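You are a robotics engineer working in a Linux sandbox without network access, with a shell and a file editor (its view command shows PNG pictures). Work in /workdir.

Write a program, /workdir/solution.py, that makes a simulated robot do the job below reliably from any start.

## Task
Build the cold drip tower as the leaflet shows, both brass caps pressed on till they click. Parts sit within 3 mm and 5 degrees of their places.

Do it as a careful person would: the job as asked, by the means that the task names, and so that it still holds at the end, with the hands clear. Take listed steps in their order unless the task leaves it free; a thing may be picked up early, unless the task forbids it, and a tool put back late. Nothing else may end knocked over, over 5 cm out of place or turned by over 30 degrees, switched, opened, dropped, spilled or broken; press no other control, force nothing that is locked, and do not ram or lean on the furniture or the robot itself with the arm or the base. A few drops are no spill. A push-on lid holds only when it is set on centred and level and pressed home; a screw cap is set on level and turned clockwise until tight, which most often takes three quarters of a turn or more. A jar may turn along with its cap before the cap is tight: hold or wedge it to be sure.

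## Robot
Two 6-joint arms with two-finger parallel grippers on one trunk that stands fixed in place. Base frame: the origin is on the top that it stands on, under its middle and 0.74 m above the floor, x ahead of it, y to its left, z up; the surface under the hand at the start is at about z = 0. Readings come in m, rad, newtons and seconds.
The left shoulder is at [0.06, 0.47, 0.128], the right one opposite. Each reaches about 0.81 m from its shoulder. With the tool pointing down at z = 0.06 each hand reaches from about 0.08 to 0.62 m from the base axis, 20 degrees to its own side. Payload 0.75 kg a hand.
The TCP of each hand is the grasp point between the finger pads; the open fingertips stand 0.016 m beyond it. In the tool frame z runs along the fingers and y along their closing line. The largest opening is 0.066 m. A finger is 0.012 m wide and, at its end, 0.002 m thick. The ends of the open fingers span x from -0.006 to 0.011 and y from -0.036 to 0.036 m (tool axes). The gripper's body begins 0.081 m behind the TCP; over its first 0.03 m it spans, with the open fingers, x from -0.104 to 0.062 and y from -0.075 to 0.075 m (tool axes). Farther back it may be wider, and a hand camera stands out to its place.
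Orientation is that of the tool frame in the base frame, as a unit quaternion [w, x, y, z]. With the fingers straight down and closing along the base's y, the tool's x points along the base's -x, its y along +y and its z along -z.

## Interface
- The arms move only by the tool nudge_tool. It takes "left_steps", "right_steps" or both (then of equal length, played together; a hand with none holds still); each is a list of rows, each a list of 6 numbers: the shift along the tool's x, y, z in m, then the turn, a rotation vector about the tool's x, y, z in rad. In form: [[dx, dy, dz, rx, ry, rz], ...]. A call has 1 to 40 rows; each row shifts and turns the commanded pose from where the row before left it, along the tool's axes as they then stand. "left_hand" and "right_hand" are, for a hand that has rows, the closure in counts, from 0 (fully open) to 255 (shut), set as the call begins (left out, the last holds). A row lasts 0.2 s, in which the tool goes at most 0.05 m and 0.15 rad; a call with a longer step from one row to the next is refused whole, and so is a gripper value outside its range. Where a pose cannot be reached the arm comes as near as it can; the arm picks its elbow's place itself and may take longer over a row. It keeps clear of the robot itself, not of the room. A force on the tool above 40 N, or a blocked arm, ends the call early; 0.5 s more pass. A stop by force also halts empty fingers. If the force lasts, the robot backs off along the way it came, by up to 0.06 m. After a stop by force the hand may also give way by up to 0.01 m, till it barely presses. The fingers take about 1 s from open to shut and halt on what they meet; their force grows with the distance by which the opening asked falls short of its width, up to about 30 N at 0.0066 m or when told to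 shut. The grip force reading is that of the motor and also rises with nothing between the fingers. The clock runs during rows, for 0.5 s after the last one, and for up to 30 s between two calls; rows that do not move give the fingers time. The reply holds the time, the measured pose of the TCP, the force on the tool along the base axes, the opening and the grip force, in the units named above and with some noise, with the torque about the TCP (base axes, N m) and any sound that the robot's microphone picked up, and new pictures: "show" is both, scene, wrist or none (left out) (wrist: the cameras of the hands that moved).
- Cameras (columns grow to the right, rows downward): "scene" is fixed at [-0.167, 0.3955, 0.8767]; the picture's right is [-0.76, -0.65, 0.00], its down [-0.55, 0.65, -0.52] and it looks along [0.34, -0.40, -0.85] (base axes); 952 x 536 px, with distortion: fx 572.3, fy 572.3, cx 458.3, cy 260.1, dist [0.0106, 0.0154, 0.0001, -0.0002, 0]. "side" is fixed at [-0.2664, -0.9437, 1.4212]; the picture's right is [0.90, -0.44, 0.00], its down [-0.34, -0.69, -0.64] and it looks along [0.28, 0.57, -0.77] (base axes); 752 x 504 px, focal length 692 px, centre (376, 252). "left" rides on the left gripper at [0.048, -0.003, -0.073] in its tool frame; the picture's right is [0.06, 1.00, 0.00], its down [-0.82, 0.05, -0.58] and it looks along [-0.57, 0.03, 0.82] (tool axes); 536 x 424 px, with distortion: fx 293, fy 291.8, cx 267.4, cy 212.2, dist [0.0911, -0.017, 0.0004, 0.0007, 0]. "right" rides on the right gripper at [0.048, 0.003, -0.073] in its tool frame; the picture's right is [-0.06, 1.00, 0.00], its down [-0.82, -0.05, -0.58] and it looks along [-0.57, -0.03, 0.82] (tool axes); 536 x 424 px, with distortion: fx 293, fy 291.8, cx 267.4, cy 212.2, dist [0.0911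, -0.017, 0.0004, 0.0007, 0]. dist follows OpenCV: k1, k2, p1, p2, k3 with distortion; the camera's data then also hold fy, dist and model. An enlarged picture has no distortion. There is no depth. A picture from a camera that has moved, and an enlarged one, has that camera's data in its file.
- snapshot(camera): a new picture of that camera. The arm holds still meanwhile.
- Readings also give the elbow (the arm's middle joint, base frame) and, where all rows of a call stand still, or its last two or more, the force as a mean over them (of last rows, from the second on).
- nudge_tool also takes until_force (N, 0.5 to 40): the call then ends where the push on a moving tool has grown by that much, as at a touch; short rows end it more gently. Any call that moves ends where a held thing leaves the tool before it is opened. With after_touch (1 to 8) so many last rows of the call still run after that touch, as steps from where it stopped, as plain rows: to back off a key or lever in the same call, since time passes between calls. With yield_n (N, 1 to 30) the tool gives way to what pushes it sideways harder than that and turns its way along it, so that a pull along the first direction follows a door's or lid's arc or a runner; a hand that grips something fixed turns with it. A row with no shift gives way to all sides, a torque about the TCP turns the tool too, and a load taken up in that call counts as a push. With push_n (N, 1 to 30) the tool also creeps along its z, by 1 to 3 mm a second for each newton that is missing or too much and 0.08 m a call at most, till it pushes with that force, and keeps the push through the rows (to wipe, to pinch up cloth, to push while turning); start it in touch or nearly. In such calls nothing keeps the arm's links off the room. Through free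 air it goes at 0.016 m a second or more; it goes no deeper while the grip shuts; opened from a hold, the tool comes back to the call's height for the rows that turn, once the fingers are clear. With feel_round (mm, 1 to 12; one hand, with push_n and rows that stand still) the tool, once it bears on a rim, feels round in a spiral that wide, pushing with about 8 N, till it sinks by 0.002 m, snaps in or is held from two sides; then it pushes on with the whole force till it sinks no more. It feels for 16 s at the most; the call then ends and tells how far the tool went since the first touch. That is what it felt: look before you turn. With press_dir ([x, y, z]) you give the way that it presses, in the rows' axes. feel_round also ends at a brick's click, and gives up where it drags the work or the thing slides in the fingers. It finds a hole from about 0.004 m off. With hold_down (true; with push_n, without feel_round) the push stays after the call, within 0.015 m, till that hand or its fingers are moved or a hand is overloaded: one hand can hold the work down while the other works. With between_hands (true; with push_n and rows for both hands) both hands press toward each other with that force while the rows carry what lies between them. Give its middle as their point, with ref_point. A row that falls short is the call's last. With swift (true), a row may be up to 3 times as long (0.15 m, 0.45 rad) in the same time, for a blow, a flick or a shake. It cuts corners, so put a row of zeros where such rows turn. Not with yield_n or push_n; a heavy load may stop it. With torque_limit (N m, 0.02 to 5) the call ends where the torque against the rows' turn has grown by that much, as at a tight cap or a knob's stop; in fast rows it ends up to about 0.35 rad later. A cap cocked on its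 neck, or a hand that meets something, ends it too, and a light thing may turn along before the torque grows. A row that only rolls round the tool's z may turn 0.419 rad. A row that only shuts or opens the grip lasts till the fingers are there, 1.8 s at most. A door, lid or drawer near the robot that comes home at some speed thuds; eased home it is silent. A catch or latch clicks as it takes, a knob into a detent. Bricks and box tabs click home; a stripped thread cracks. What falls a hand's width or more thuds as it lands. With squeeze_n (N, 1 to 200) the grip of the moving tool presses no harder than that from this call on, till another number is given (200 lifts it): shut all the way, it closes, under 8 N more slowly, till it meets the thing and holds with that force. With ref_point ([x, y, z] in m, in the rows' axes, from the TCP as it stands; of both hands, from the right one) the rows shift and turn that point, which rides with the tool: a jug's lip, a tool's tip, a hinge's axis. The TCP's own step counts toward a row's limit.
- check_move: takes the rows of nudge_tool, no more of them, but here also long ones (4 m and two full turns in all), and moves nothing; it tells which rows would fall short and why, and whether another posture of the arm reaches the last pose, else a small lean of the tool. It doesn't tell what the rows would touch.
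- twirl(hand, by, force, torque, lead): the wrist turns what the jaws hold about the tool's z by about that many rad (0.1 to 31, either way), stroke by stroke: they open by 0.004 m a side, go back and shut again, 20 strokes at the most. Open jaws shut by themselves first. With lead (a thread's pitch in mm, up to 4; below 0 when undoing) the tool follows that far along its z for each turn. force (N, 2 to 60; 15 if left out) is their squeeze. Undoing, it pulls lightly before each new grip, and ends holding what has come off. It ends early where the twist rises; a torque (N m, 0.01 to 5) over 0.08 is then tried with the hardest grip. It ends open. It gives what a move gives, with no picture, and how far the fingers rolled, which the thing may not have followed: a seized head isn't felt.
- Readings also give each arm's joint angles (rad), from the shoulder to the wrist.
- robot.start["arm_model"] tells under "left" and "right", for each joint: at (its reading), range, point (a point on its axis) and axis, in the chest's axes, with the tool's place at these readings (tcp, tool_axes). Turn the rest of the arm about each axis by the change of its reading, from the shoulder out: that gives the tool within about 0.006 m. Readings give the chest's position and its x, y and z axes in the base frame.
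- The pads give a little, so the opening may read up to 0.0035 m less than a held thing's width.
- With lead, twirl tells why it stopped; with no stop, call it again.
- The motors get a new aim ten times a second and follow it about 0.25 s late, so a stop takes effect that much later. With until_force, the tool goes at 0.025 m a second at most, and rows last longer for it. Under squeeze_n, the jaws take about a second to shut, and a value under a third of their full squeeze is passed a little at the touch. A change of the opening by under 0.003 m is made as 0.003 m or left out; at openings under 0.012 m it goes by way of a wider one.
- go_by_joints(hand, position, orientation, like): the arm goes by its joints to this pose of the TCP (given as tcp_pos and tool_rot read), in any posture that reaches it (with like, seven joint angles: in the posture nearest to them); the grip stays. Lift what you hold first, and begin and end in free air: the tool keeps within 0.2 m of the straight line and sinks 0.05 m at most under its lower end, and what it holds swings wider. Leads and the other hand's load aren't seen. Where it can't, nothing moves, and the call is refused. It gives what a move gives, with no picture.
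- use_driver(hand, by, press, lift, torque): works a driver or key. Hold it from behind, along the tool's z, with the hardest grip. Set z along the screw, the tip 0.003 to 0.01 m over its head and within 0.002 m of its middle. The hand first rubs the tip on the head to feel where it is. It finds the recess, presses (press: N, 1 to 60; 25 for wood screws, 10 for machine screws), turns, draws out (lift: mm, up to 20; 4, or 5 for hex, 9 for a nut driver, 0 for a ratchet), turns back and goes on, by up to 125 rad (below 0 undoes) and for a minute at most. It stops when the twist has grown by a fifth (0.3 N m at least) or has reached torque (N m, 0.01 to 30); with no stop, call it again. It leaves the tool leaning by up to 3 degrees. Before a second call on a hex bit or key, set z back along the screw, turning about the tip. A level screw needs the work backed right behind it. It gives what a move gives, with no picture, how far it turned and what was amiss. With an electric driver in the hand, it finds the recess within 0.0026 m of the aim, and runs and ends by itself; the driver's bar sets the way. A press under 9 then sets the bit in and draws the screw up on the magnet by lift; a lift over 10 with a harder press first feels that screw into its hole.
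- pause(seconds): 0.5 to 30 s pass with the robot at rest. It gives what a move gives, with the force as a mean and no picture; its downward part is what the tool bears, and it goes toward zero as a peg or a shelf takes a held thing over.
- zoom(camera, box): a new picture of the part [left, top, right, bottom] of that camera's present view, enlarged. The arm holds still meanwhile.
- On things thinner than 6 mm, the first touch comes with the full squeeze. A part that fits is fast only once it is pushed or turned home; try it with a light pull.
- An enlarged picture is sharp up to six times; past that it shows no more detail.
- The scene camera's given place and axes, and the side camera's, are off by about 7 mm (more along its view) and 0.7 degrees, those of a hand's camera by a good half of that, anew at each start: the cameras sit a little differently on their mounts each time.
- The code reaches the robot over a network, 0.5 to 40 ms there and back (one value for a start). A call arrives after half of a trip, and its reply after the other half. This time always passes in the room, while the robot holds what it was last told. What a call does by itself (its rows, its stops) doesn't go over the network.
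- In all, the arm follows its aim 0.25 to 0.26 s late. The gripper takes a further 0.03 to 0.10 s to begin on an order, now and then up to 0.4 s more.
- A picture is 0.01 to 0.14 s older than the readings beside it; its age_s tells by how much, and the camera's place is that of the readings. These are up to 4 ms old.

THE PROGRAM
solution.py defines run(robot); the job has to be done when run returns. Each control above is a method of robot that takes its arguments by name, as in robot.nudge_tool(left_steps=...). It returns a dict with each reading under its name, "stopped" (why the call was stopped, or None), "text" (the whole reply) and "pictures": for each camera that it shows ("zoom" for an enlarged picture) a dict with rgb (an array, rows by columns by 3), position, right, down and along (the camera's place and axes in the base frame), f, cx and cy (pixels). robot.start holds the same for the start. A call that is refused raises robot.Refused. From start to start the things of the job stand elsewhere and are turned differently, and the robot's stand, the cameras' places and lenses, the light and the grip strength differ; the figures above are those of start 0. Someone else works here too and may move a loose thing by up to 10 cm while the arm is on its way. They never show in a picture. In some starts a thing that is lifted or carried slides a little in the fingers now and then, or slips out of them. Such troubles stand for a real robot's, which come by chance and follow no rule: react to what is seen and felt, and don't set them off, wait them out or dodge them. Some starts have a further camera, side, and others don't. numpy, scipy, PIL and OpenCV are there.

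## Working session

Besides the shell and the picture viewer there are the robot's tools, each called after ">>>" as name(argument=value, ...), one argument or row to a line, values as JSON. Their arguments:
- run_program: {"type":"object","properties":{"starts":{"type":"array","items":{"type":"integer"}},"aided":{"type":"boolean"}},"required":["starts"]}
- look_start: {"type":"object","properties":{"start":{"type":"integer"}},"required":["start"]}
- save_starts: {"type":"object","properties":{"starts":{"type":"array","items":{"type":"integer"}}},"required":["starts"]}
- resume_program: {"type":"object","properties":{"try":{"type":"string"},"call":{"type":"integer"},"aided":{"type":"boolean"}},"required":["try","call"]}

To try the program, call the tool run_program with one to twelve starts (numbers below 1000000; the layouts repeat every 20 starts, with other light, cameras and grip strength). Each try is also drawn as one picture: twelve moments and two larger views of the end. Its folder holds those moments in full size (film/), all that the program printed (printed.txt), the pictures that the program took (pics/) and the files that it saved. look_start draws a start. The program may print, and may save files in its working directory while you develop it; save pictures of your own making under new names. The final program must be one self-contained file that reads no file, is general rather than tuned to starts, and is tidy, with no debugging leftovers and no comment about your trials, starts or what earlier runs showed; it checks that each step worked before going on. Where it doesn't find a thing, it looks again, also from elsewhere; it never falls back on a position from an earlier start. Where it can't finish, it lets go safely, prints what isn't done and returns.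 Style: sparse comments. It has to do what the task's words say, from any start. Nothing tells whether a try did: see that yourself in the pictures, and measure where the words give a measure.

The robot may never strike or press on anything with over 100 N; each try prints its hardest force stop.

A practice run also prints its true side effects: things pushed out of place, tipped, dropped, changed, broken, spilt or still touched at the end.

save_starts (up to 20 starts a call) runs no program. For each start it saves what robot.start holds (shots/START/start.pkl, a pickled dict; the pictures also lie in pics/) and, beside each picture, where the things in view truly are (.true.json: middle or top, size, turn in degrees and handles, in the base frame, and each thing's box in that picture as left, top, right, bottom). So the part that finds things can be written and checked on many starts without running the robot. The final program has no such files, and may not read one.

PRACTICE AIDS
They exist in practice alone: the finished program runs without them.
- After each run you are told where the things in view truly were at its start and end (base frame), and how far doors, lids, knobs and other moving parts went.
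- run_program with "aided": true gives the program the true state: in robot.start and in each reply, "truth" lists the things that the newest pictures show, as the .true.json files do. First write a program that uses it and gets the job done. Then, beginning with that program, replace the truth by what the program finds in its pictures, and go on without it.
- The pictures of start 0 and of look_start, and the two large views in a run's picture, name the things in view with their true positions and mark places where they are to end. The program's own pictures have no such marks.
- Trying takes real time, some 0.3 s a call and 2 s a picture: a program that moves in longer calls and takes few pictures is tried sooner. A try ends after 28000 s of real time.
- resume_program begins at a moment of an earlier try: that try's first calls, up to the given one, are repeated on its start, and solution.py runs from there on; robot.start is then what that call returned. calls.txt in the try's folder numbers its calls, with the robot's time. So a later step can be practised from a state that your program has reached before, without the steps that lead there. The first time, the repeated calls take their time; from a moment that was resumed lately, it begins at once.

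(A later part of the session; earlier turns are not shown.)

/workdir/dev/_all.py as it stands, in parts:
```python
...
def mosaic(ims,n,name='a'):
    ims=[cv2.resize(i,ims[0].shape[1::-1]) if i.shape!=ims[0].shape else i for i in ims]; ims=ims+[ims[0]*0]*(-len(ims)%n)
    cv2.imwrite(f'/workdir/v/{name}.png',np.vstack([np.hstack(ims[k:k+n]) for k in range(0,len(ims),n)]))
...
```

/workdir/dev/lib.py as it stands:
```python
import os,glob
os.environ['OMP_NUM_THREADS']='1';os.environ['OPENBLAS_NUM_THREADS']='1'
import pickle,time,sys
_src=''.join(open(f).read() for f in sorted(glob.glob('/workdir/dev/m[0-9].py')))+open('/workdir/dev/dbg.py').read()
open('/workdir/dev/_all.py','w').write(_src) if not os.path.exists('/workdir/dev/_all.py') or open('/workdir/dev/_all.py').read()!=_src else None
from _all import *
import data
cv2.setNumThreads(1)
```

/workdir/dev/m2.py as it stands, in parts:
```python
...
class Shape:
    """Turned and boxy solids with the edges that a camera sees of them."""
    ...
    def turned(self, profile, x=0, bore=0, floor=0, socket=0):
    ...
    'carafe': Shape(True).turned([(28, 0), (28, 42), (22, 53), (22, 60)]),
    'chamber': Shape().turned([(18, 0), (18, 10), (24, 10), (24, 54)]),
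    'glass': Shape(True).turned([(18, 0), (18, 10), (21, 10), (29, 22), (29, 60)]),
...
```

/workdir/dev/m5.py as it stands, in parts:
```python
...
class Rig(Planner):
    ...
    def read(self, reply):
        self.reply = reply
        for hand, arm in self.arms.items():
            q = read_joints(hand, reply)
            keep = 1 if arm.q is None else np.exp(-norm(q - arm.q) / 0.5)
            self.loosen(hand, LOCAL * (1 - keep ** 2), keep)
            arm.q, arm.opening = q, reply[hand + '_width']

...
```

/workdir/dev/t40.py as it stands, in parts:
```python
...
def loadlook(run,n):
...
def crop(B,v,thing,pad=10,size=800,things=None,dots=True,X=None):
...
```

```bash
cd /workdir/runs; for r in 47 44 50 59; do echo == $r; grep -E "INSPECT|SUNK False|TROUBLE|RESCAN|!!|missing" 013_start$r/log.txt | cut -c1-250; done; sed -n '/FILL 11/,$p' 013_start47/log.txt | cut -c1-260 | head -40
```

```text
== 47
missing [] base [298.2 -20.0 0.0] []
 INSPECT carafe ('[1.1 -0.3 0.3]', 0.3) cpu 35
 INSPECT white lid ('[0.1 -0.4 0.3]', 0.5) cpu 41
 INSPECT dark post ('[0.2 -0.7 -0.2]', 0.1) cpu 48
 INSPECT dark post ('[-0.2 0.3 -0.0]', 0.2) cpu 54
 INSPECT deck ('[-0.6 0.4 -0.0]', 0.2) cpu 59
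 INSPECT chamber ('[-0.7 -0.5 -2.1]', 0.6) cpu 64
  SUNK False
 INSPECT plunger ('[1.2 -1.2 2.2]', 0.8) cpu 71
 INSPECT black lid ('[-0.1 -0.3 -2.0]', 0.1) cpu 77
 INSPECT pale post ('[0.2 0.2 0.7]', 0.1) cpu 83
 INSPECT pale post ('[-0.5 0.4 0.1]', 0.2) cpu 89
 INSPECT deck ('[0.1 -0.3 -0.0]', 0.1) cpu 95
  TROUBLE the cap is not where it was
 RESCAN ['cap']
 rescanned; missing [] [('blue lid', '[283.7 -381.6 9.6]', 1), ('glass', '[270.1 -199.7 9.9]', 0), ('needle', '[396.5 -161.5 10.3]', 0), ('cap', '[325.4 -315.0 10.3]', 0), ('cap', '[367.5 171.9 10.0]', 0)]
   !! 368 nudge_tool None ['heard: snap']
   !! 375 nudge_tool stopped in row 1 (left hand): the force on the tool passed its limit at 41 N (the readings are from after the stop); the commanded pose is now the measured one []
  TROUBLE the move was cut short: stopped in row 1 (left hand): the force on the tool passed its limit at 41 N (the readings are from after the stop); the commanded pose is now the measured one
== 44
missing [] base [263.6 38.9 -0.0] [('chamber', '[262.8 453.7 24.3]', 91)]
 INSPECT carafe ('[2.8 -1.1 -0.0]', 1.3) cpu 35
 INSPECT white lid ('[-0.0 -0.0 0.2]', 0.1) cpu 40
 INSPECT dark post ('[0.2 0.5 -0.1]', 0.3) cpu 47
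 INSPECT dark post ('[0.4 0.2 -0.1]', 0.2) cpu 52
 INSPECT deck ('[-0.9 0.6 0.1]', 0.1) cpu 58
 INSPECT chamber ('[-1.2 -1.0 -1.7]', 0.7) cpu 62
  SUNK False
 INSPECT plunger ('[1.4 -1.3 3.0]', 1.6) cpu 68
 INSPECT black lid ('[-0.1 0.4 -1.7]', 0.2) cpu 75
 INSPECT pale post ('[0.3 -0.2 0.5]', 0.1) cpu 80
 INSPECT pale post ('[0.4 0.0 0.1]', 0.1) cpu 86
 INSPECT deck ('[-0.7 0.2 0.1]', 0.1) cpu 91
   !! 325 nudge_tool None ['heard: snap']
   !! 328 nudge_tool stopped in row 2 (left hand): the force on the tool passed its limit at 43 N (the readings are from after the stop); the commanded pose is now the measured one []
  TROUBLE the move was cut short: stopped in row 2 (left hand): the force on the tool passed its limit at 43 N (the readings are from after the stop); the commanded pose is now the measured one
== 50
missing [] base [307.0 -22.6 -0.0] []
 INSPECT carafe ('[0.7 -0.6 0.7]', 0.3) cpu 35
 INSPECT white lid ('[0.7 -0.3 0.3]', 0.1) cpu 39
 INSPECT dark post ('[0.6 -0.4 -0.2]', 0.0) cpu 46
 INSPECT dark post ('[-0.2 -0.4 0.0]', 0.2) cpu 52
 INSPECT deck ('[-0.6 0.6 0.0]', 0.2) cpu 58
  TROUBLE the chamber is not where it was
 RESCAN ['chamber']
 rescanned; missing [] [('deck', '[439.2 262.7 10.0]', 0), ('blue lid', '[268.4 -390.0 9.7]', 1), ('black lid', '[236.4 284.6 10.1]', 1), ('glass', '[241.7 -175.3 9.9]', 1), ('plunger', '[295.8 219.0 10.6]', 0), ('needle', '[331.6 -175.6 10.4]', 0), 
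 INSPECT chamber ('[-0.4 0.2 -2.1]', 0.5) cpu 84
  SUNK False
 INSPECT plunger ('[1.4 0.6 2.7]', 1.0) cpu 91
 INSPECT black lid ('[-0.0 -0.1 -2.0]', 0.2) cpu 97
 INSPECT pale post ('[0.1 0.2 0.5]', 0.1) cpu 103
 INSPECT pale post ('[0.7 -0.5 0.3]', 0.2) cpu 109
 INSPECT deck ('[-0.1 0.2 0.1]', 0.2) cpu 114
   !! 376 nudge_tool None ['heard: snap']
   !! 381 nudge_tool stopped in row 2 (left hand): the force on the tool passed its limit at 40 N (the readings are from after the stop); the commanded pose is now the measured one []
  TROUBLE the move was cut short: stopped in row 2 (left hand): the force on the tool passed its limit at 40 N (the readings are from after the stop); the commanded pose is now the measured one
== 59
missing [] base [335.3 -19.1 -0.0] [('black lid', '[201.7 326.7 8.9]', 27)]
 INSPECT carafe ('[-0.1 -0.3 0.1]', 0.4) cpu 35
 INSPECT white lid ('[0.9 -0.0 0.1]', 0.3) cpu 40
 INSPECT dark post ('[-0.6 -0.1 -0.0]', 0.1) cpu 46
 INSPECT dark post ('[-0.5 -0.2 -0.3]', 0.1) cpu 52
 INSPECT deck ('[0.1 0.4 0.3]', 0.1) cpu 57
 INSPECT chamber ('[-0.0 -0.7 -2.0]', 0.2) cpu 62
  SUNK False
 INSPECT plunger ('[1.5 1.1 2.6]', 1.1) cpu 68
 INSPECT black lid ('[0.0 0.1 -1.8]', 0.3) cpu 74
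 INSPECT pale post ('[-0.1 0.1 0.1]', 0.2) cpu 80
 INSPECT pale post ('[-0.6 -0.2 0.1]', 0.1) cpu 86
 INSPECT deck ('[-0.0 0.4 -0.0]', 0.1) cpu 91
   !! 325 nudge_tool None ['heard: snap']
   !! 330 nudge_tool stopped in row 2 (right hand): the force on the tool passed its limit at 40 N (the readings are from after the stop); the commanded pose is now the measured one []
  TROUBLE the move was cut short: stopped in row 2 (right hand): the force on the tool passed its limit at 40 N (the readings are from after the stop); the commanded pose is now the measured one
FILL 11 cap call 296
 take left cap at [437.7 138.3 10.2] lean 0 tilt 0.50
  look 58 c298 t465  l:cap0.73
  look 59 c300 t468  l:cap0.12
  TROUBLE the cap is not where it was
 RESCAN ['cap']
  look 60 c304 t478  
  look 61 c306 t482  
  look 62 c308 t486  
  look 63 c310 t488  
  look 64 c312 t491  l:cap0.40
  look 65 c314 t494  
  look 66 c316 t498  
  look 67 c318 t502  l:carafe0.16
  look 68 c320 t504  l:carafe0.24
  look 69 c322 t507  l:carafe0.19
  look 70 c324 t509  l:carafe0.18
  look 71 c326 t517  r:cap0.54
  look 72 c328 t522  r:cap0.63
  look 73 c330 t526  
  look 74 c332 t528  
  look 75 c334 t531  r:plunge0.20
  look 76 c336 t534  
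  look 77 c338 t538  
  look 78 c340 t542  r:plunge0.22 r:carafe0.24
  look 79 c342 t544  r:cap0.75
  look 80 c344 t547  r:cap0.71 r:carafe0.24
  look 81 c346 t549  r:cap0.58 r:carafe0.21
 rescanned; missing [] [('blue lid', '[283.7 -381.6 9.6]', 1), ('glass', '[270.1 -199.7 9.9]', 0), ('needle', '[396.5 -161.5 10.3]', 0), ('cap', '[325.4 -315.0 10.3]', 0), ('cap', '[367.5 171.9 10.0]', 0)]
 take left cap at [367.5 171.9 10.0] lean 0 tilt 0.50
  look 82 c348 t564  l:cap0.72
  look 83 c350 t567  l:cap0.56
  gripped width 18.5 force 33.2 inhand [8.9 -0.0 18.8] ax [-27.3 0.0 -50.4]
  look 84 c359 t584  inhand [10.3 0.0 17.5] ax [-30.6 -0.1 -48.5] off [-2.5 1.9 53.6] [3.1 -2.3] l:cap0.54 r:cap0.13
   steer [27.0]  -> [-1.4 -0.1 26.1] [0.3 -0.4] F [2.0 -5.1 1.0]
   steer [18.0]  -> [-1.6 -0.1 18.6] [0.1 -0.0] F [1.5 -4.9 1.4]
  look 85 c363 t588  inhand [10.4 -0.0 17.3] ax [-30.7 0.1 -48.4] off [-1.9 -0.2 18.6] [0.3 -0.0] l:cap0.53
   steer [12.6]  -> [-0.7 0.6 11.1] [0.2 -0.0] F [0.4 -1.1 1.9]
   steer [5.1]  -> [-0.5 0.9 2.6] [0.0 -0.2] F [0.3 -0.5 2.1]
  SUNK True
```

```bash
cd /workdir/runs; for r in 47 44 50 59; do echo == $r; grep -E "take . *.* cap|press|snap" 013_start$r/log.txt | cut -c1-250 | sed 's/lever.*//' ; grep press 013_start$r/log.txt | head -1 | sed 's/.*lever/lever/'; done
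```

```text
== 47
 take left cap at [437.7 138.3 10.2] lean 0 tilt 0.50
 take left cap at [367.5 171.9 10.0] lean 0 tilt 0.50
   press [0.1 10.0 -1.1 2.8 -3.0 -0.3] err [-1.1 -0.8 -3.4 1.2 7.2 4.9] off [0.4 -0.6 1.7] [-0.3 -0.1] F [-0.6, 1.8, 6.6] [0.11, 0.05, 0.0] 
   press [-2.5 20.0 -1.7 8.8 1.0 -4.3] err [-1.7 -2.1 -0.7 -4.8 11.5 11.6] off [1.0 -2.4 1.6] [-0.5 0.2] F [-1.1, 1.0, 10.7] [0.09, 0.05, 0.04] 
   !! 368 nudge_tool None ['heard: snap']
   press [-7.2 30.0 -2.4 13.6 12.4 -10.5] err [0.9 -4.1 0.3 -7.0 3.2 16.2] off [0.5 -1.0 0.2] [-0.0 -0.1] F [-3.1, 4.2, 11.9] [-0.05, -0.07, -0.07] 
   press [-9.6 40.0 1.9 17.1 11.1 -13.9] err [0.6 -6.3 4.9 -7.7 5.2 17.4] off [1.8 -2.0 -0.3] [-0.3 0.0] F [-1.8, 2.4, 17.0] [0.11, 0.01, -0.02] 
   press [-12.6 50.0 7.9 20.8 15.3 -17.9] err [2.9 -6.2 5.5 -11.4 4.4 17.7] off [2.0 -1.6 -0.5] [-0.2 0.2] F [-1.4, 3.4, 20.2] [-0.04, -0.11, -0.05] 
   press [-12.6 60.0 13.7 18.6 19.5 -17.3] err [7.3 -5.6 5.0 -22.0 4.2 27.9] off [2.2 -1.1 -0.6] [-0.0 0.5] F [-1.6, 1.3, 26.1] [-0.01, -0.03, -0.04] 
   press [-8.8 70.0 18.5 7.9 24.4 -10.7] err [3.7 -5.1 4.3 -9.8 3.3 15.6] off [1.9 -0.7 -0.9] [-0.1 0.2] F [-1.6, 3.0, 30.5] [-0.16, -0.07, -0.01] 
   press [-7.3 80.0 23.2 5.2 27.5 -8.2] err [2.8 -5.1 5.0 -8.8 1.6 16.2] off [1.6 -0.9 -1.1] [-0.1 0.1] F [-1.9, 2.8, 34.8] [-0.16, -0.11, 0.09] 
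   press [-7.2 90.0 28.4 4.9 29.4 -7.8] err [0.9 -4.8 4.7 -3.6 2.0 9.0] off [1.5 -0.9 -1.3] [-0.2 0.0] F [-1.5, 2.5, 38.8] [-0.15, -0.07, 0.06] 
    log('  CLICK', self.press(hand, slot))
  File "/workdir/runs/013_start47/live.py", line 1425, in press
lever [0.0 -478.4 -400.0 -3.8 -102.8 0.0]
== 44
 take left cap at [303.0 231.8 10.4] lean 0 tilt 0.50
   press [-0.9 10.0 1.8 4.6 -7.0 -2.4] err [-1.0 1.4 -6.5 3.7 9.4 -2.1] off [0.4 0.1 2.3] [-0.3 -0.1] F [2.4, -4.7, 2.5] [0.14, 0.02, 0.02] 
   press [-1.6 20.0 -1.9 7.4 -0.7 -2.6] err [0.2 2.4 -6.0 -7.4 7.0 2.0] off [-0.5 -1.0 2.0] [-0.1 0.4] F [0.6, -0.2, 2.0] [-0.06, -0.07, -0.02] 
   press [-1.5 30.0 -7.1 0.2 5.5 -1.0] err [0.6 2.9 -3.1 -2.9 -2.9 1.3] off [-1.4 0.3 2.1] [0.2 0.1] F [-1.2, 2.1, 1.4] [-0.09, -0.06, 0.02] 
   press [-1.1 40.0 -10.5 -2.2 3.0 -0.7] err [0.8 2.8 -2.6 -2.7 -0.8 0.5] off [-0.8 0.3 2.5] [0.1 0.1] F [-2.0, 2.8, 0.2] [0.12, 0.06, 0.0] 
   press [-0.1 50.0 -14.2 -5.4 3.4 0.7] err [0.8 1.4 -3.7 0.9 2.3 1.3] off [-0.2 0.7 2.0] [-0.0 -0.1] F [-2.8, 4.2, 2.1] [0.19, 0.12, -0.01] 
   press [0.6 60.0 -16.3 -4.2 4.0 1.5] err [-1.0 -3.2 2.7 1.3 2.4 -1.0] off [1.0 -0.7 1.6] [-0.1 -0.0] F [-2.1, 4.5, 5.3] [0.11, 0.07, -0.03] 
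   press [-0.4 70.0 -12.5 -2.8 5.2 0.4] err [-0.8 -7.3 8.7 1.2 1.6 -1.6] off [2.3 -1.1 1.3] [-0.2 0.0] F [-1.3, 3.3, 9.9] [0.09, 0.04, 0.0] 
   press [-1.1 80.0 -2.9 -2.1 5.8 -0.3] err [-0.7 -8.5 9.3 -1.2 4.3 -0.3] off [2.9 -1.7 1.0] [-0.2 0.2] F [0.6, 0.5, 16.0] [0.13, 0.08, 0.02] 
   !! 325 nudge_tool None ['heard: snap']
   press [-1.7 90.0 7.4 -3.4 9.0 -0.5] err [-0.4 -9.9 9.3 0.6 3.9 -1.0] off [3.1 -1.3 -0.1] [-0.2 0.1] F [0.9, -1.4, 23.2] [0.1, 0.0, 0.02] 
   press [-2.0 100.0 20.1 -3.2 9.1 -0.8] err [0.3 -10.3 2.8 0.1 9.7 -0.3] off [3.0 -0.9 -3.5] [-0.1 0.0] F [0.3, -0.3, 25.7] [0.05, 0.05, 0.02] 
   press [-1.4 110.0 33.0 -3.5 7.7 -0.2] err [-0.3 -8.8 3.7 -2.6 18.1 0.2] off [4.3 -2.0 -4.7] [-0.6 0.4] F [1.1, -4.0, 36.5] [0.13, 0.1, -0.01] 
    log('  CLICK', self.press(hand, slot))
  File "/workdir/runs/013_start44/live.py", line 1425, in press
lever [0.0 -547.5 -413.1 11.2 -113.6 0.0]
== 50
 take left cap at [300.5 284.8 10.3] lean 0 tilt 0.25
   press [-1.7 10.0 -4.2 2.1 -1.1 -1.7] err [-2.0 -2.4 -5.1 1.4 3.4 -2.4] off [-0.4 -0.6 1.8] [0.2 -0.1] F [-0.2, -0.1, 1.7] [0.14, 0.02, -0.01] 
   !! 376 nudge_tool None ['heard: snap']
   press [-3.7 20.0 0.7 3.4 -7.3 -3.8] err [1.0 -3.6 -0.7 -5.8 11.0 -0.2] off [1.9 -1.7 0.4] [-0.2 0.5] F [-1.1, 1.4, 9.7] [0.06, -0.05, 0.03] 
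   press [-2.5 30.0 5.2 -2.7 -1.2 -2.6] err [0.5 -3.4 3.0 -4.0 6.4 1.4] off [1.7 -1.5 0.1] [-0.2 0.3] F [0.9, -3.4, 18.7] [0.16, 0.13, -0.02] 
   press [-2.0 40.0 9.2 -6.5 4.2 -2.1] err [-1.1 -2.8 2.4 0.1 6.0 0.2] off [1.5 -1.3 -0.2] [-0.3 0.1] F [1.2, -1.7, 23.2] [-0.02, 0.07, -0.02] 
   press [-3.3 50.0 12.4 -6.1 9.4 -3.3] err [-1.3 -2.8 -1.0 1.6 4.7 -1.2] off [0.7 -0.7 -1.7] [-0.1 -0.0] F [0.0, -2.3, 23.6] [0.01, -0.02, -0.01] 
   press [-4.6 60.0 16.7 -4.5 9.0 -4.6] err [-0.4 -2.1 0.0 -0.1 5.6 0.2] off [1.1 -0.8 -2.4] [-0.2 0.1] F [0.7, -2.8, 35.4] [0.22, 0.12, 0.01] 
    log('  CLICK', self.press(hand, slot))
  File "/workdir/runs/013_start50/live.py", line 1425, in press
lever [0.0 -484.2 -340.9 -3.2 -41.1 0.0]
== 59
 take right cap at [373.5 -263.9 10.4] lean 0 tilt 0.50
   press [0.9 10.0 -4.8 -0.9 3.4 1.0] err [0.2 2.9 -4.6 -0.7 1.5 3.2] off [0.6 -0.5 3.9] [-0.0 -0.0] F [0.9, 2.3, -0.7] [0.02, -0.03, -0.06] 
   press [0.6 20.0 -9.3 0.3 4.8 0.7] err [-0.8 3.1 -4.2 -1.5 1.8 3.2] off [-0.0 -0.9 4.2] [0.0 -0.0] F [-2.2, -2.0, -2.5] [0.06, -0.04, -0.01] 
   press [-0.9 30.0 -14.6 1.3 7.5 -1.1] err [-1.6 2.7 -3.3 -1.1 2.7 1.3] off [-0.6 -1.0 4.7] [0.1 -0.1] F [0.4, -1.1, -1.0] [-0.1, 0.05, -0.02] 
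   press [-3.1 40.0 -19.7 2.2 11.9 -3.6] err [-1.9 3.1 0.7 -1.6 -3.7 4.5] off [-0.3 -1.5 6.4] [-0.0 -0.0] F [-1.7, -5.6, -3.2] [0.06, -0.05, -0.02] 
   press [-6.2 50.0 -25.2 4.7 13.9 -7.1] err [1.9 -8.3 11.3 -4.4 -9.6 9.5] off [-0.3 0.7 5.1] [-0.3 0.2] F [-2.6, -4.3, -2.1] [0.01, 0.03, -0.03] 
   press [-5.6 60.0 -9.1 4.9 -0.2 -6.4] err [1.5 -13.2 8.5 0.1 9.0 3.8] off [-2.4 3.6 1.9] [0.1 -0.3] F [1.3, 0.7, 9.0] [-0.11, 0.05, -0.02] 
   !! 325 nudge_tool None ['heard: snap']
   press [-4.5 70.0 11.8 6.2 -2.6 -5.0] err [2.3 -5.5 0.4 -2.1 16.8 8.8] off [-2.0 3.4 0.6] [0.4 -0.6] F [1.8, 2.1, 19.0] [-0.17, -0.03, 0.02] 
   press [-3.3 80.0 16.9 7.8 9.7 -3.4] err [1.2 -3.1 0.7 -1.0 12.2 3.8] off [-1.6 2.3 0.4] [0.4 -0.4] F [-0.4, 0.3, 23.7] [0.02, -0.12, 0.01] 
   press [-2.5 90.0 18.4 8.3 21.1 -2.5] err [0.1 -2.5 -0.1 -0.5 8.6 3.1] off [-1.3 1.3 -0.2] [0.2 -0.3] F [2.1, 4.7, 26.0] [-0.04, -0.05, -0.01] 
   press [-3.0 100.0 20.5 9.7 27.7 -3.0] err [0.1 -2.5 0.5 -10.1 -0.4 8.8] off [-1.4 -1.2 -1.5] [0.1 0.3] F [0.3, 3.3, 27.3] [-0.02, -0.11, 0.0] 
   press [-4.6 110.0 25.5 5.2 22.9 -5.2] err [-1.7 -6.8 -10.5 -6.8 4.9 7.0] off [-1.0 -2.0 -9.1] [-0.4 0.6] F [1.3, 6.3, 28.1] [-0.19, -0.03, -0.04] 
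    log('  CLICK', self.press(hand, slot))
  File "/workdir/runs/013_start59/live.py", line 1425, in press
lever [0.0 -573.2 -399.4 0.3 -100.0 -0.0]
```

View /workdir/runs/013_start47/l085.jpg

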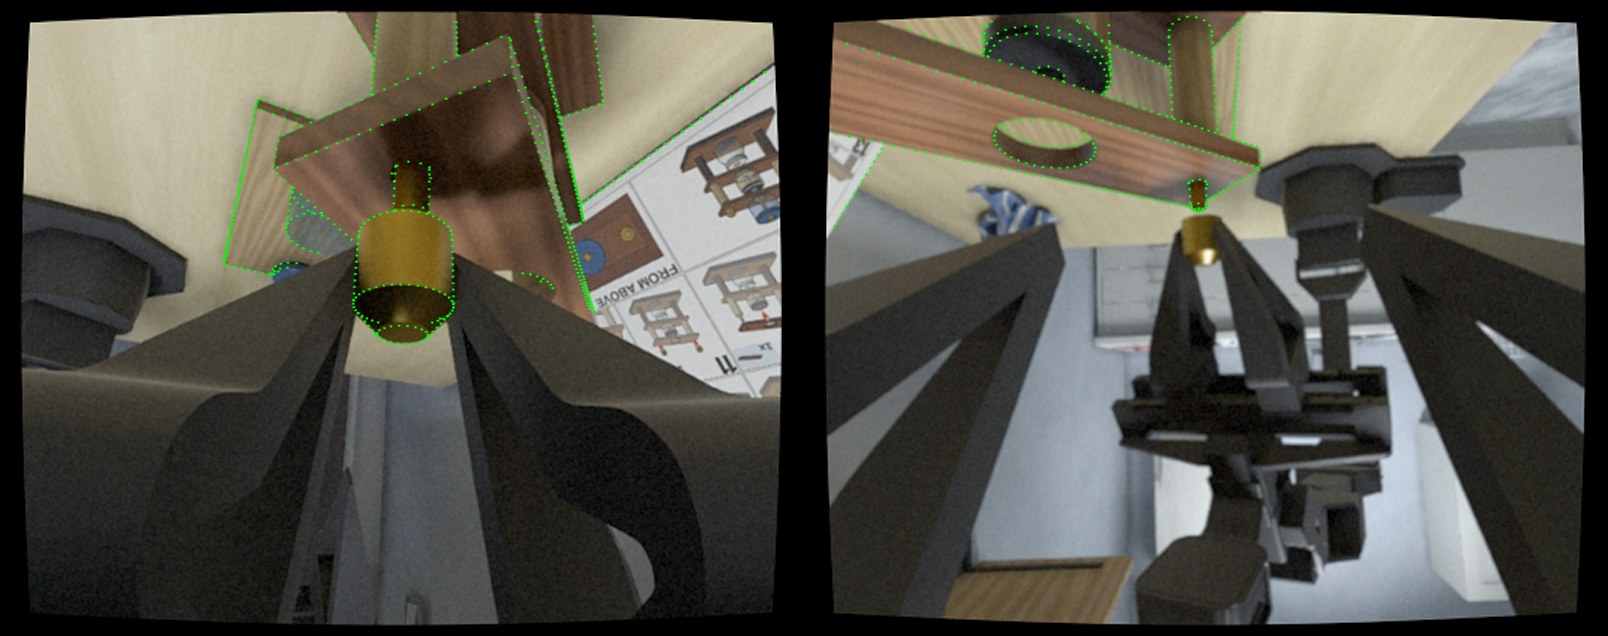

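```bash
cd /workdir/runs; for r in 47 44 50 59; do echo == $r; awk '/^FILL/{printf "%s%s:", (n++?" | ":""), $3} /stir/{printf "s"} /steer/{printf "."} END{print ""}' 013_start$r/log.txt; done; sed -n '/FILL 4/,/FILL 8/p' 013_start44/log.txt | cut -c1-200
```

```text
== 47
carafe:.... | white:.... | dark:..... | dark:.... | deck:...... | chamber:.... | plunger:........ssssss | black:..... | pale:..... | pale:..... | deck:..... | cap:....
== 44
carafe:.... | white:.... | dark:.... | dark:..... | deck:...... | chamber:.... | plunger:........ssssss | black:...... | pale:.... | pale:..... | deck:...... | cap:.....
== 50
carafe:.... | white:.... | dark:...... | dark:..... | deck:...... | chamber:..... | plunger:.........ssssss | black:...... | pale:.... | pale:...... | deck:..... | cap:.....
== 59
carafe:... | white:.... | dark:..... | dark:.... | deck:...... | chamber:.... | plunger:........ssssss | black:...... | pale:..... | pale:..... | deck:....... | cap:....
FILL 4 deck call 121
 take right deck at [433.3 -255.5 10.0] lean 0 tilt 0.50
  look 21 c124 t200  r:deck0.61
  look 22 c126 t202  r:deck0.56
  gripped width 55.2 force 32.8 inhand [-3.9 -0.0 24.3] ax [-27.5 -0.0 -50.3]
  look 23 c134 t220  inhand [-4.0 -0.0 24.9] ax [-27.5 -0.1 -50.3] off [-3.3 -3.8 62.0] [1.0 0.3] l:deck0.82 r:deck0.69
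   steer [37.0]  -> [0.8 -0.4 32.3] [-0.1 0.6] F [0.1 1.4 0.0]
   steer [28.0]  -> [0.9 -0.5 25.6] [-0.3 0.2] F [4.7 6.8 0.3]
  look 24 c138 t225  inhand [-4.0 -0.0 24.9] ax [-27.5 -0.1 -50.3] off [0.9 -0.4 25.7] [-0.3 0.2] l:deck0.79 l:glass0.25 r:deck0.66
   steer [19.7]  -> [-2.6 -0.5 22.4] [0.3 0.1] F [2.6 3.9 0.5]
   steer [16.4]  -> [0.1 0.8 15.1] [-0.1 0.1] F [1.0 -0.7 0.4]
   steer [5.1]  -> [-1.3 1.2 6.6] [0.5 0.2] F [3.9 5.2 -0.3]
   steer [-1.5]  -> [-1.4 0.9 0.4] [0.2 -0.2] F [4.5 5.5 0.4]
  SUNK True
  look 25 c146 t234  l:deck0.78 r:deck0.65
 INSPECT deck ('[-0.9 0.6 0.1]', 0.1) cpu 58
FILL 5 chamber call 146
 take left chamber at [262.9 453.8 24.3] lean 91 tilt 0.90
  look 26 c148 t242  l:chambe0.64
  look 27 c150 t245  l:chambe0.63
  gripped width 46.2 force 33.2 inhand [38.0 0.0 31.5] ax [-44.8 -0.0 -35.7]
  look 28 c157 t261  inhand [37.9 0.2 31.3] ax [-44.6 -0.4 -35.9] off [-2.0 -1.9 46.5] [0.1 -0.2] l:chambe0.51 r:chambe0.44
   steer [24.0]  -> [-0.6 -1.5 22.4] [0.3 -0.1] F [1.5 -0.4 1.6]
   steer [15.0]  -> [-0.2 0.5 14.7] [0.3 -0.1] F [0.6 -0.3 1.6]
  look 29 c161 t265  inhand [37.9 0.3 31.4] ax [-44.7 -0.4 -35.9] off [0.2 0.3 14.5] [0.4 -0.1] l:chambe0.52 r:chambe0.34
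   steer [8.5]  -> [0.5 1.1 7.8] [0.4 -0.1] F [0.8 -0.5 1.1]
   steer [1.8]  -> [-1.0 -0.6 1.0] [0.1 -0.1] F [0.6 0.7 1.0]
  SUNK True
  look 30 c167 t272  l:chambe0.73 r:chambe0.61
 INSPECT chamber ('[-1.2 -1.0 -1.7]', 0.7) cpu 62
FILL 6 plunger call 167
 take left plunger at [295.2 340.0 10.8] lean 0 tilt 0.25
  look 31 c169 t276  l:plunge0.58
  look 32 c171 t279  l:plunge0.59
  gripped width 6.8 force 33.0 inhand [18.3 -0.0 59.4] ax [-14.3 0.0 -55.5]
  look 33 c180 t292  inhand [17.7 -0.1 58.1] ax [-14.2 0.2 -55.5] off [0.4 0.2 83.5] [0.0 0.2] l:plunge0.60 r:plunge0.63
   steer [56.0]  -> [-1.0 -0.0 55.6] [0.3 0.2] F [2.3 -5.8 2.1]
   steer [47.0]  -> [-1.3 0.2 47.1] [0.3 0.2] F [2.9 -5.9 2.4]
  look 34 c184 t296  inhand [17.7 -0.1 58.2] ax [-14.3 0.1 -55.5] off [-0.9 0.2 46.8] [0.3 -0.0] l:plunge0.66 r:plunge0.72
   steer [40.8]  -> [-0.4 -0.1 39.8] [0.1 0.1] F [2.0 -6.3 2.1]
   steer [33.8]  -> [0.4 -0.3 35.0] [-0.1 0.2] F [2.5 -6.0 1.8]
   steer [25.0]  -> [1.4 0.2 23.5] [-0.0 -0.1] F [0.0 -0.5 1.0]
   steer [13.5]  -> [0.9 0.1 12.3] [-0.0 -0.2] F [1.8 -5.6 1.2]
   steer [2.3]  -> [-0.0 -0.6 3.4] [-0.0 0.1] F [2.8 -5.3 1.2]
   steer [-1.5]  -> [2.7 -1.4 2.9] [-0.9 0.5] F [-1.2 0.6 12.6]
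   stir [-0.6] [0.8] -> [0.7 0.6 2.8] [-0.3 0.0] F [-1.9 4.5 0.6]
   stir [-0.7] [1.2] -> [1.2 -1.1 3.1] [-0.6 0.7] F [-2.0 5.6 1.4]
   stir [-0.4] [1.6] -> [1.5 0.0 2.6] [-0.3 -0.1] F [-2.3 4.4 0.9]
  look 35 c195 t312  inhand [17.7 -0.1 58.2] ax [-14.3 0.1 -55.5] off [1.3 -0.0 2.6] [-0.4 -0.0] l:plunge0.47
   stir [-0.9] [2.0] -> [1.2 -2.0 2.8] [-0.6 0.6] F [-2.4 5.5 2.5]
   stir [-0.7] [2.4] -> [1.2 -0.0 3.1] [-0.5 0.1] F [-2.4 5.4 1.7]
   stir [-0.4] [2.8] -> [1.2 -1.3 2.8] [-0.9 0.2] F [2.1 -5.7 2.8]
  SUNK False
  look 36 c202 t324  l:plunge0.64 r:plunge0.39
 INSPECT plunger ('[1.4 -1.3 3.0]', 1.6) cpu 68
FILL 7 black lid call 202
 take left black lid at [221.9 275.8 9.9] lean 0 tilt 0.25
  look 37 c204 t328  l:blackl0.74 l:glass0.11
  look 38 c206 t331  l:blueli0.07 l:blackl0.76 l:glass0.14 l:needle0.24 l:carafe0.16
  gripped width 46.8 force 32.4 inhand [7.8 0.0 22.3] ax [-14.2 -0.0 -55.5]
  look 39 c213 t342  inhand [7.9 0.0 22.0] ax [-14.1 0.1 -55.5] off [-0.0 0.1 59.0] [-0.1 0.3] l:blackl0.72 r:blackl0.40
   steer [32.0]  -> [-0.4 1.1 29.6] [0.3 -0.0] F [1.9 -1.5 2.2]
   steer [23.0]  -> [0.0 1.2 22.3] [0.1 -0.0] F [0.5 -0.7 1.7]
  look 40 c217 t347  inhand [7.7 -0.0 22.2] ax [-14.0 0.3 -55.6] off [0.2 1.1 22.0] [0.1 0.1] l:blackl0.73 r:blackl0.49
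   steer [16.0]  -> [-0.1 1.2 14.8] [0.1 0.2] F [1.1 -0.5 1.8]
   steer [9.5]  -> [-0.4 1.1 8.5] [0.0 0.1] F [0.4 -0.8 1.4]
  SUNK True
  look 41 c221 t350  inhand [7.7 0.0 22.2] ax [-13.9 0.2 -55.6] off [-0.5 1.1 8.5] [-0.0 0.1] l:blackl0.68 r:blackl0.55
   steer [2.5]  -> [-0.5 0.9 2.5] [-0.1 0.1] F [0.7 -0.3 3.2]
   steer [-1.5]  -> [0.6 -0.7 -1.3] [-0.2 0.2] F [1.1 -1.6 6.0]
  SUNK True
  look 42 c227 t357  l:blackl0.68 r:blackl0.70
 INSPECT black lid ('[-0.1 0.4 -1.7]', 0.2) cpu 75
FILL 8 pale post call 227
```

```bash
cd /workdir/dev; python3 - <<'E'
s=open('m2.py').read()
s=s.replace("Shape().turned([(18, 0), (18, 10), (24, 10), (24, 54)])","Shape().turned([(18, 0), (18, 12), (24, 12), (24, 54)])")
open('m2.py','w').write(s)
E
cat > t43.py <<'E'
from t40 import *
ims=[]
for run,n,kind,k in (('013_start44',28,'chamber',1),('013_start44',29,'chamber',1),('013_start47',77,'glass',0),('013_start47',72,'glass',0),('013_start47',79,'needle',0),('013_start44',34,'plunger',1)):
    B,vs=loadlook(run,n); ims.append(crop(B,vs[k],[t for t in B.things if t.kind==kind][0],size=500))
mosaic(ims,3)
E
python3 t43.py
```

```text
(no output)
```

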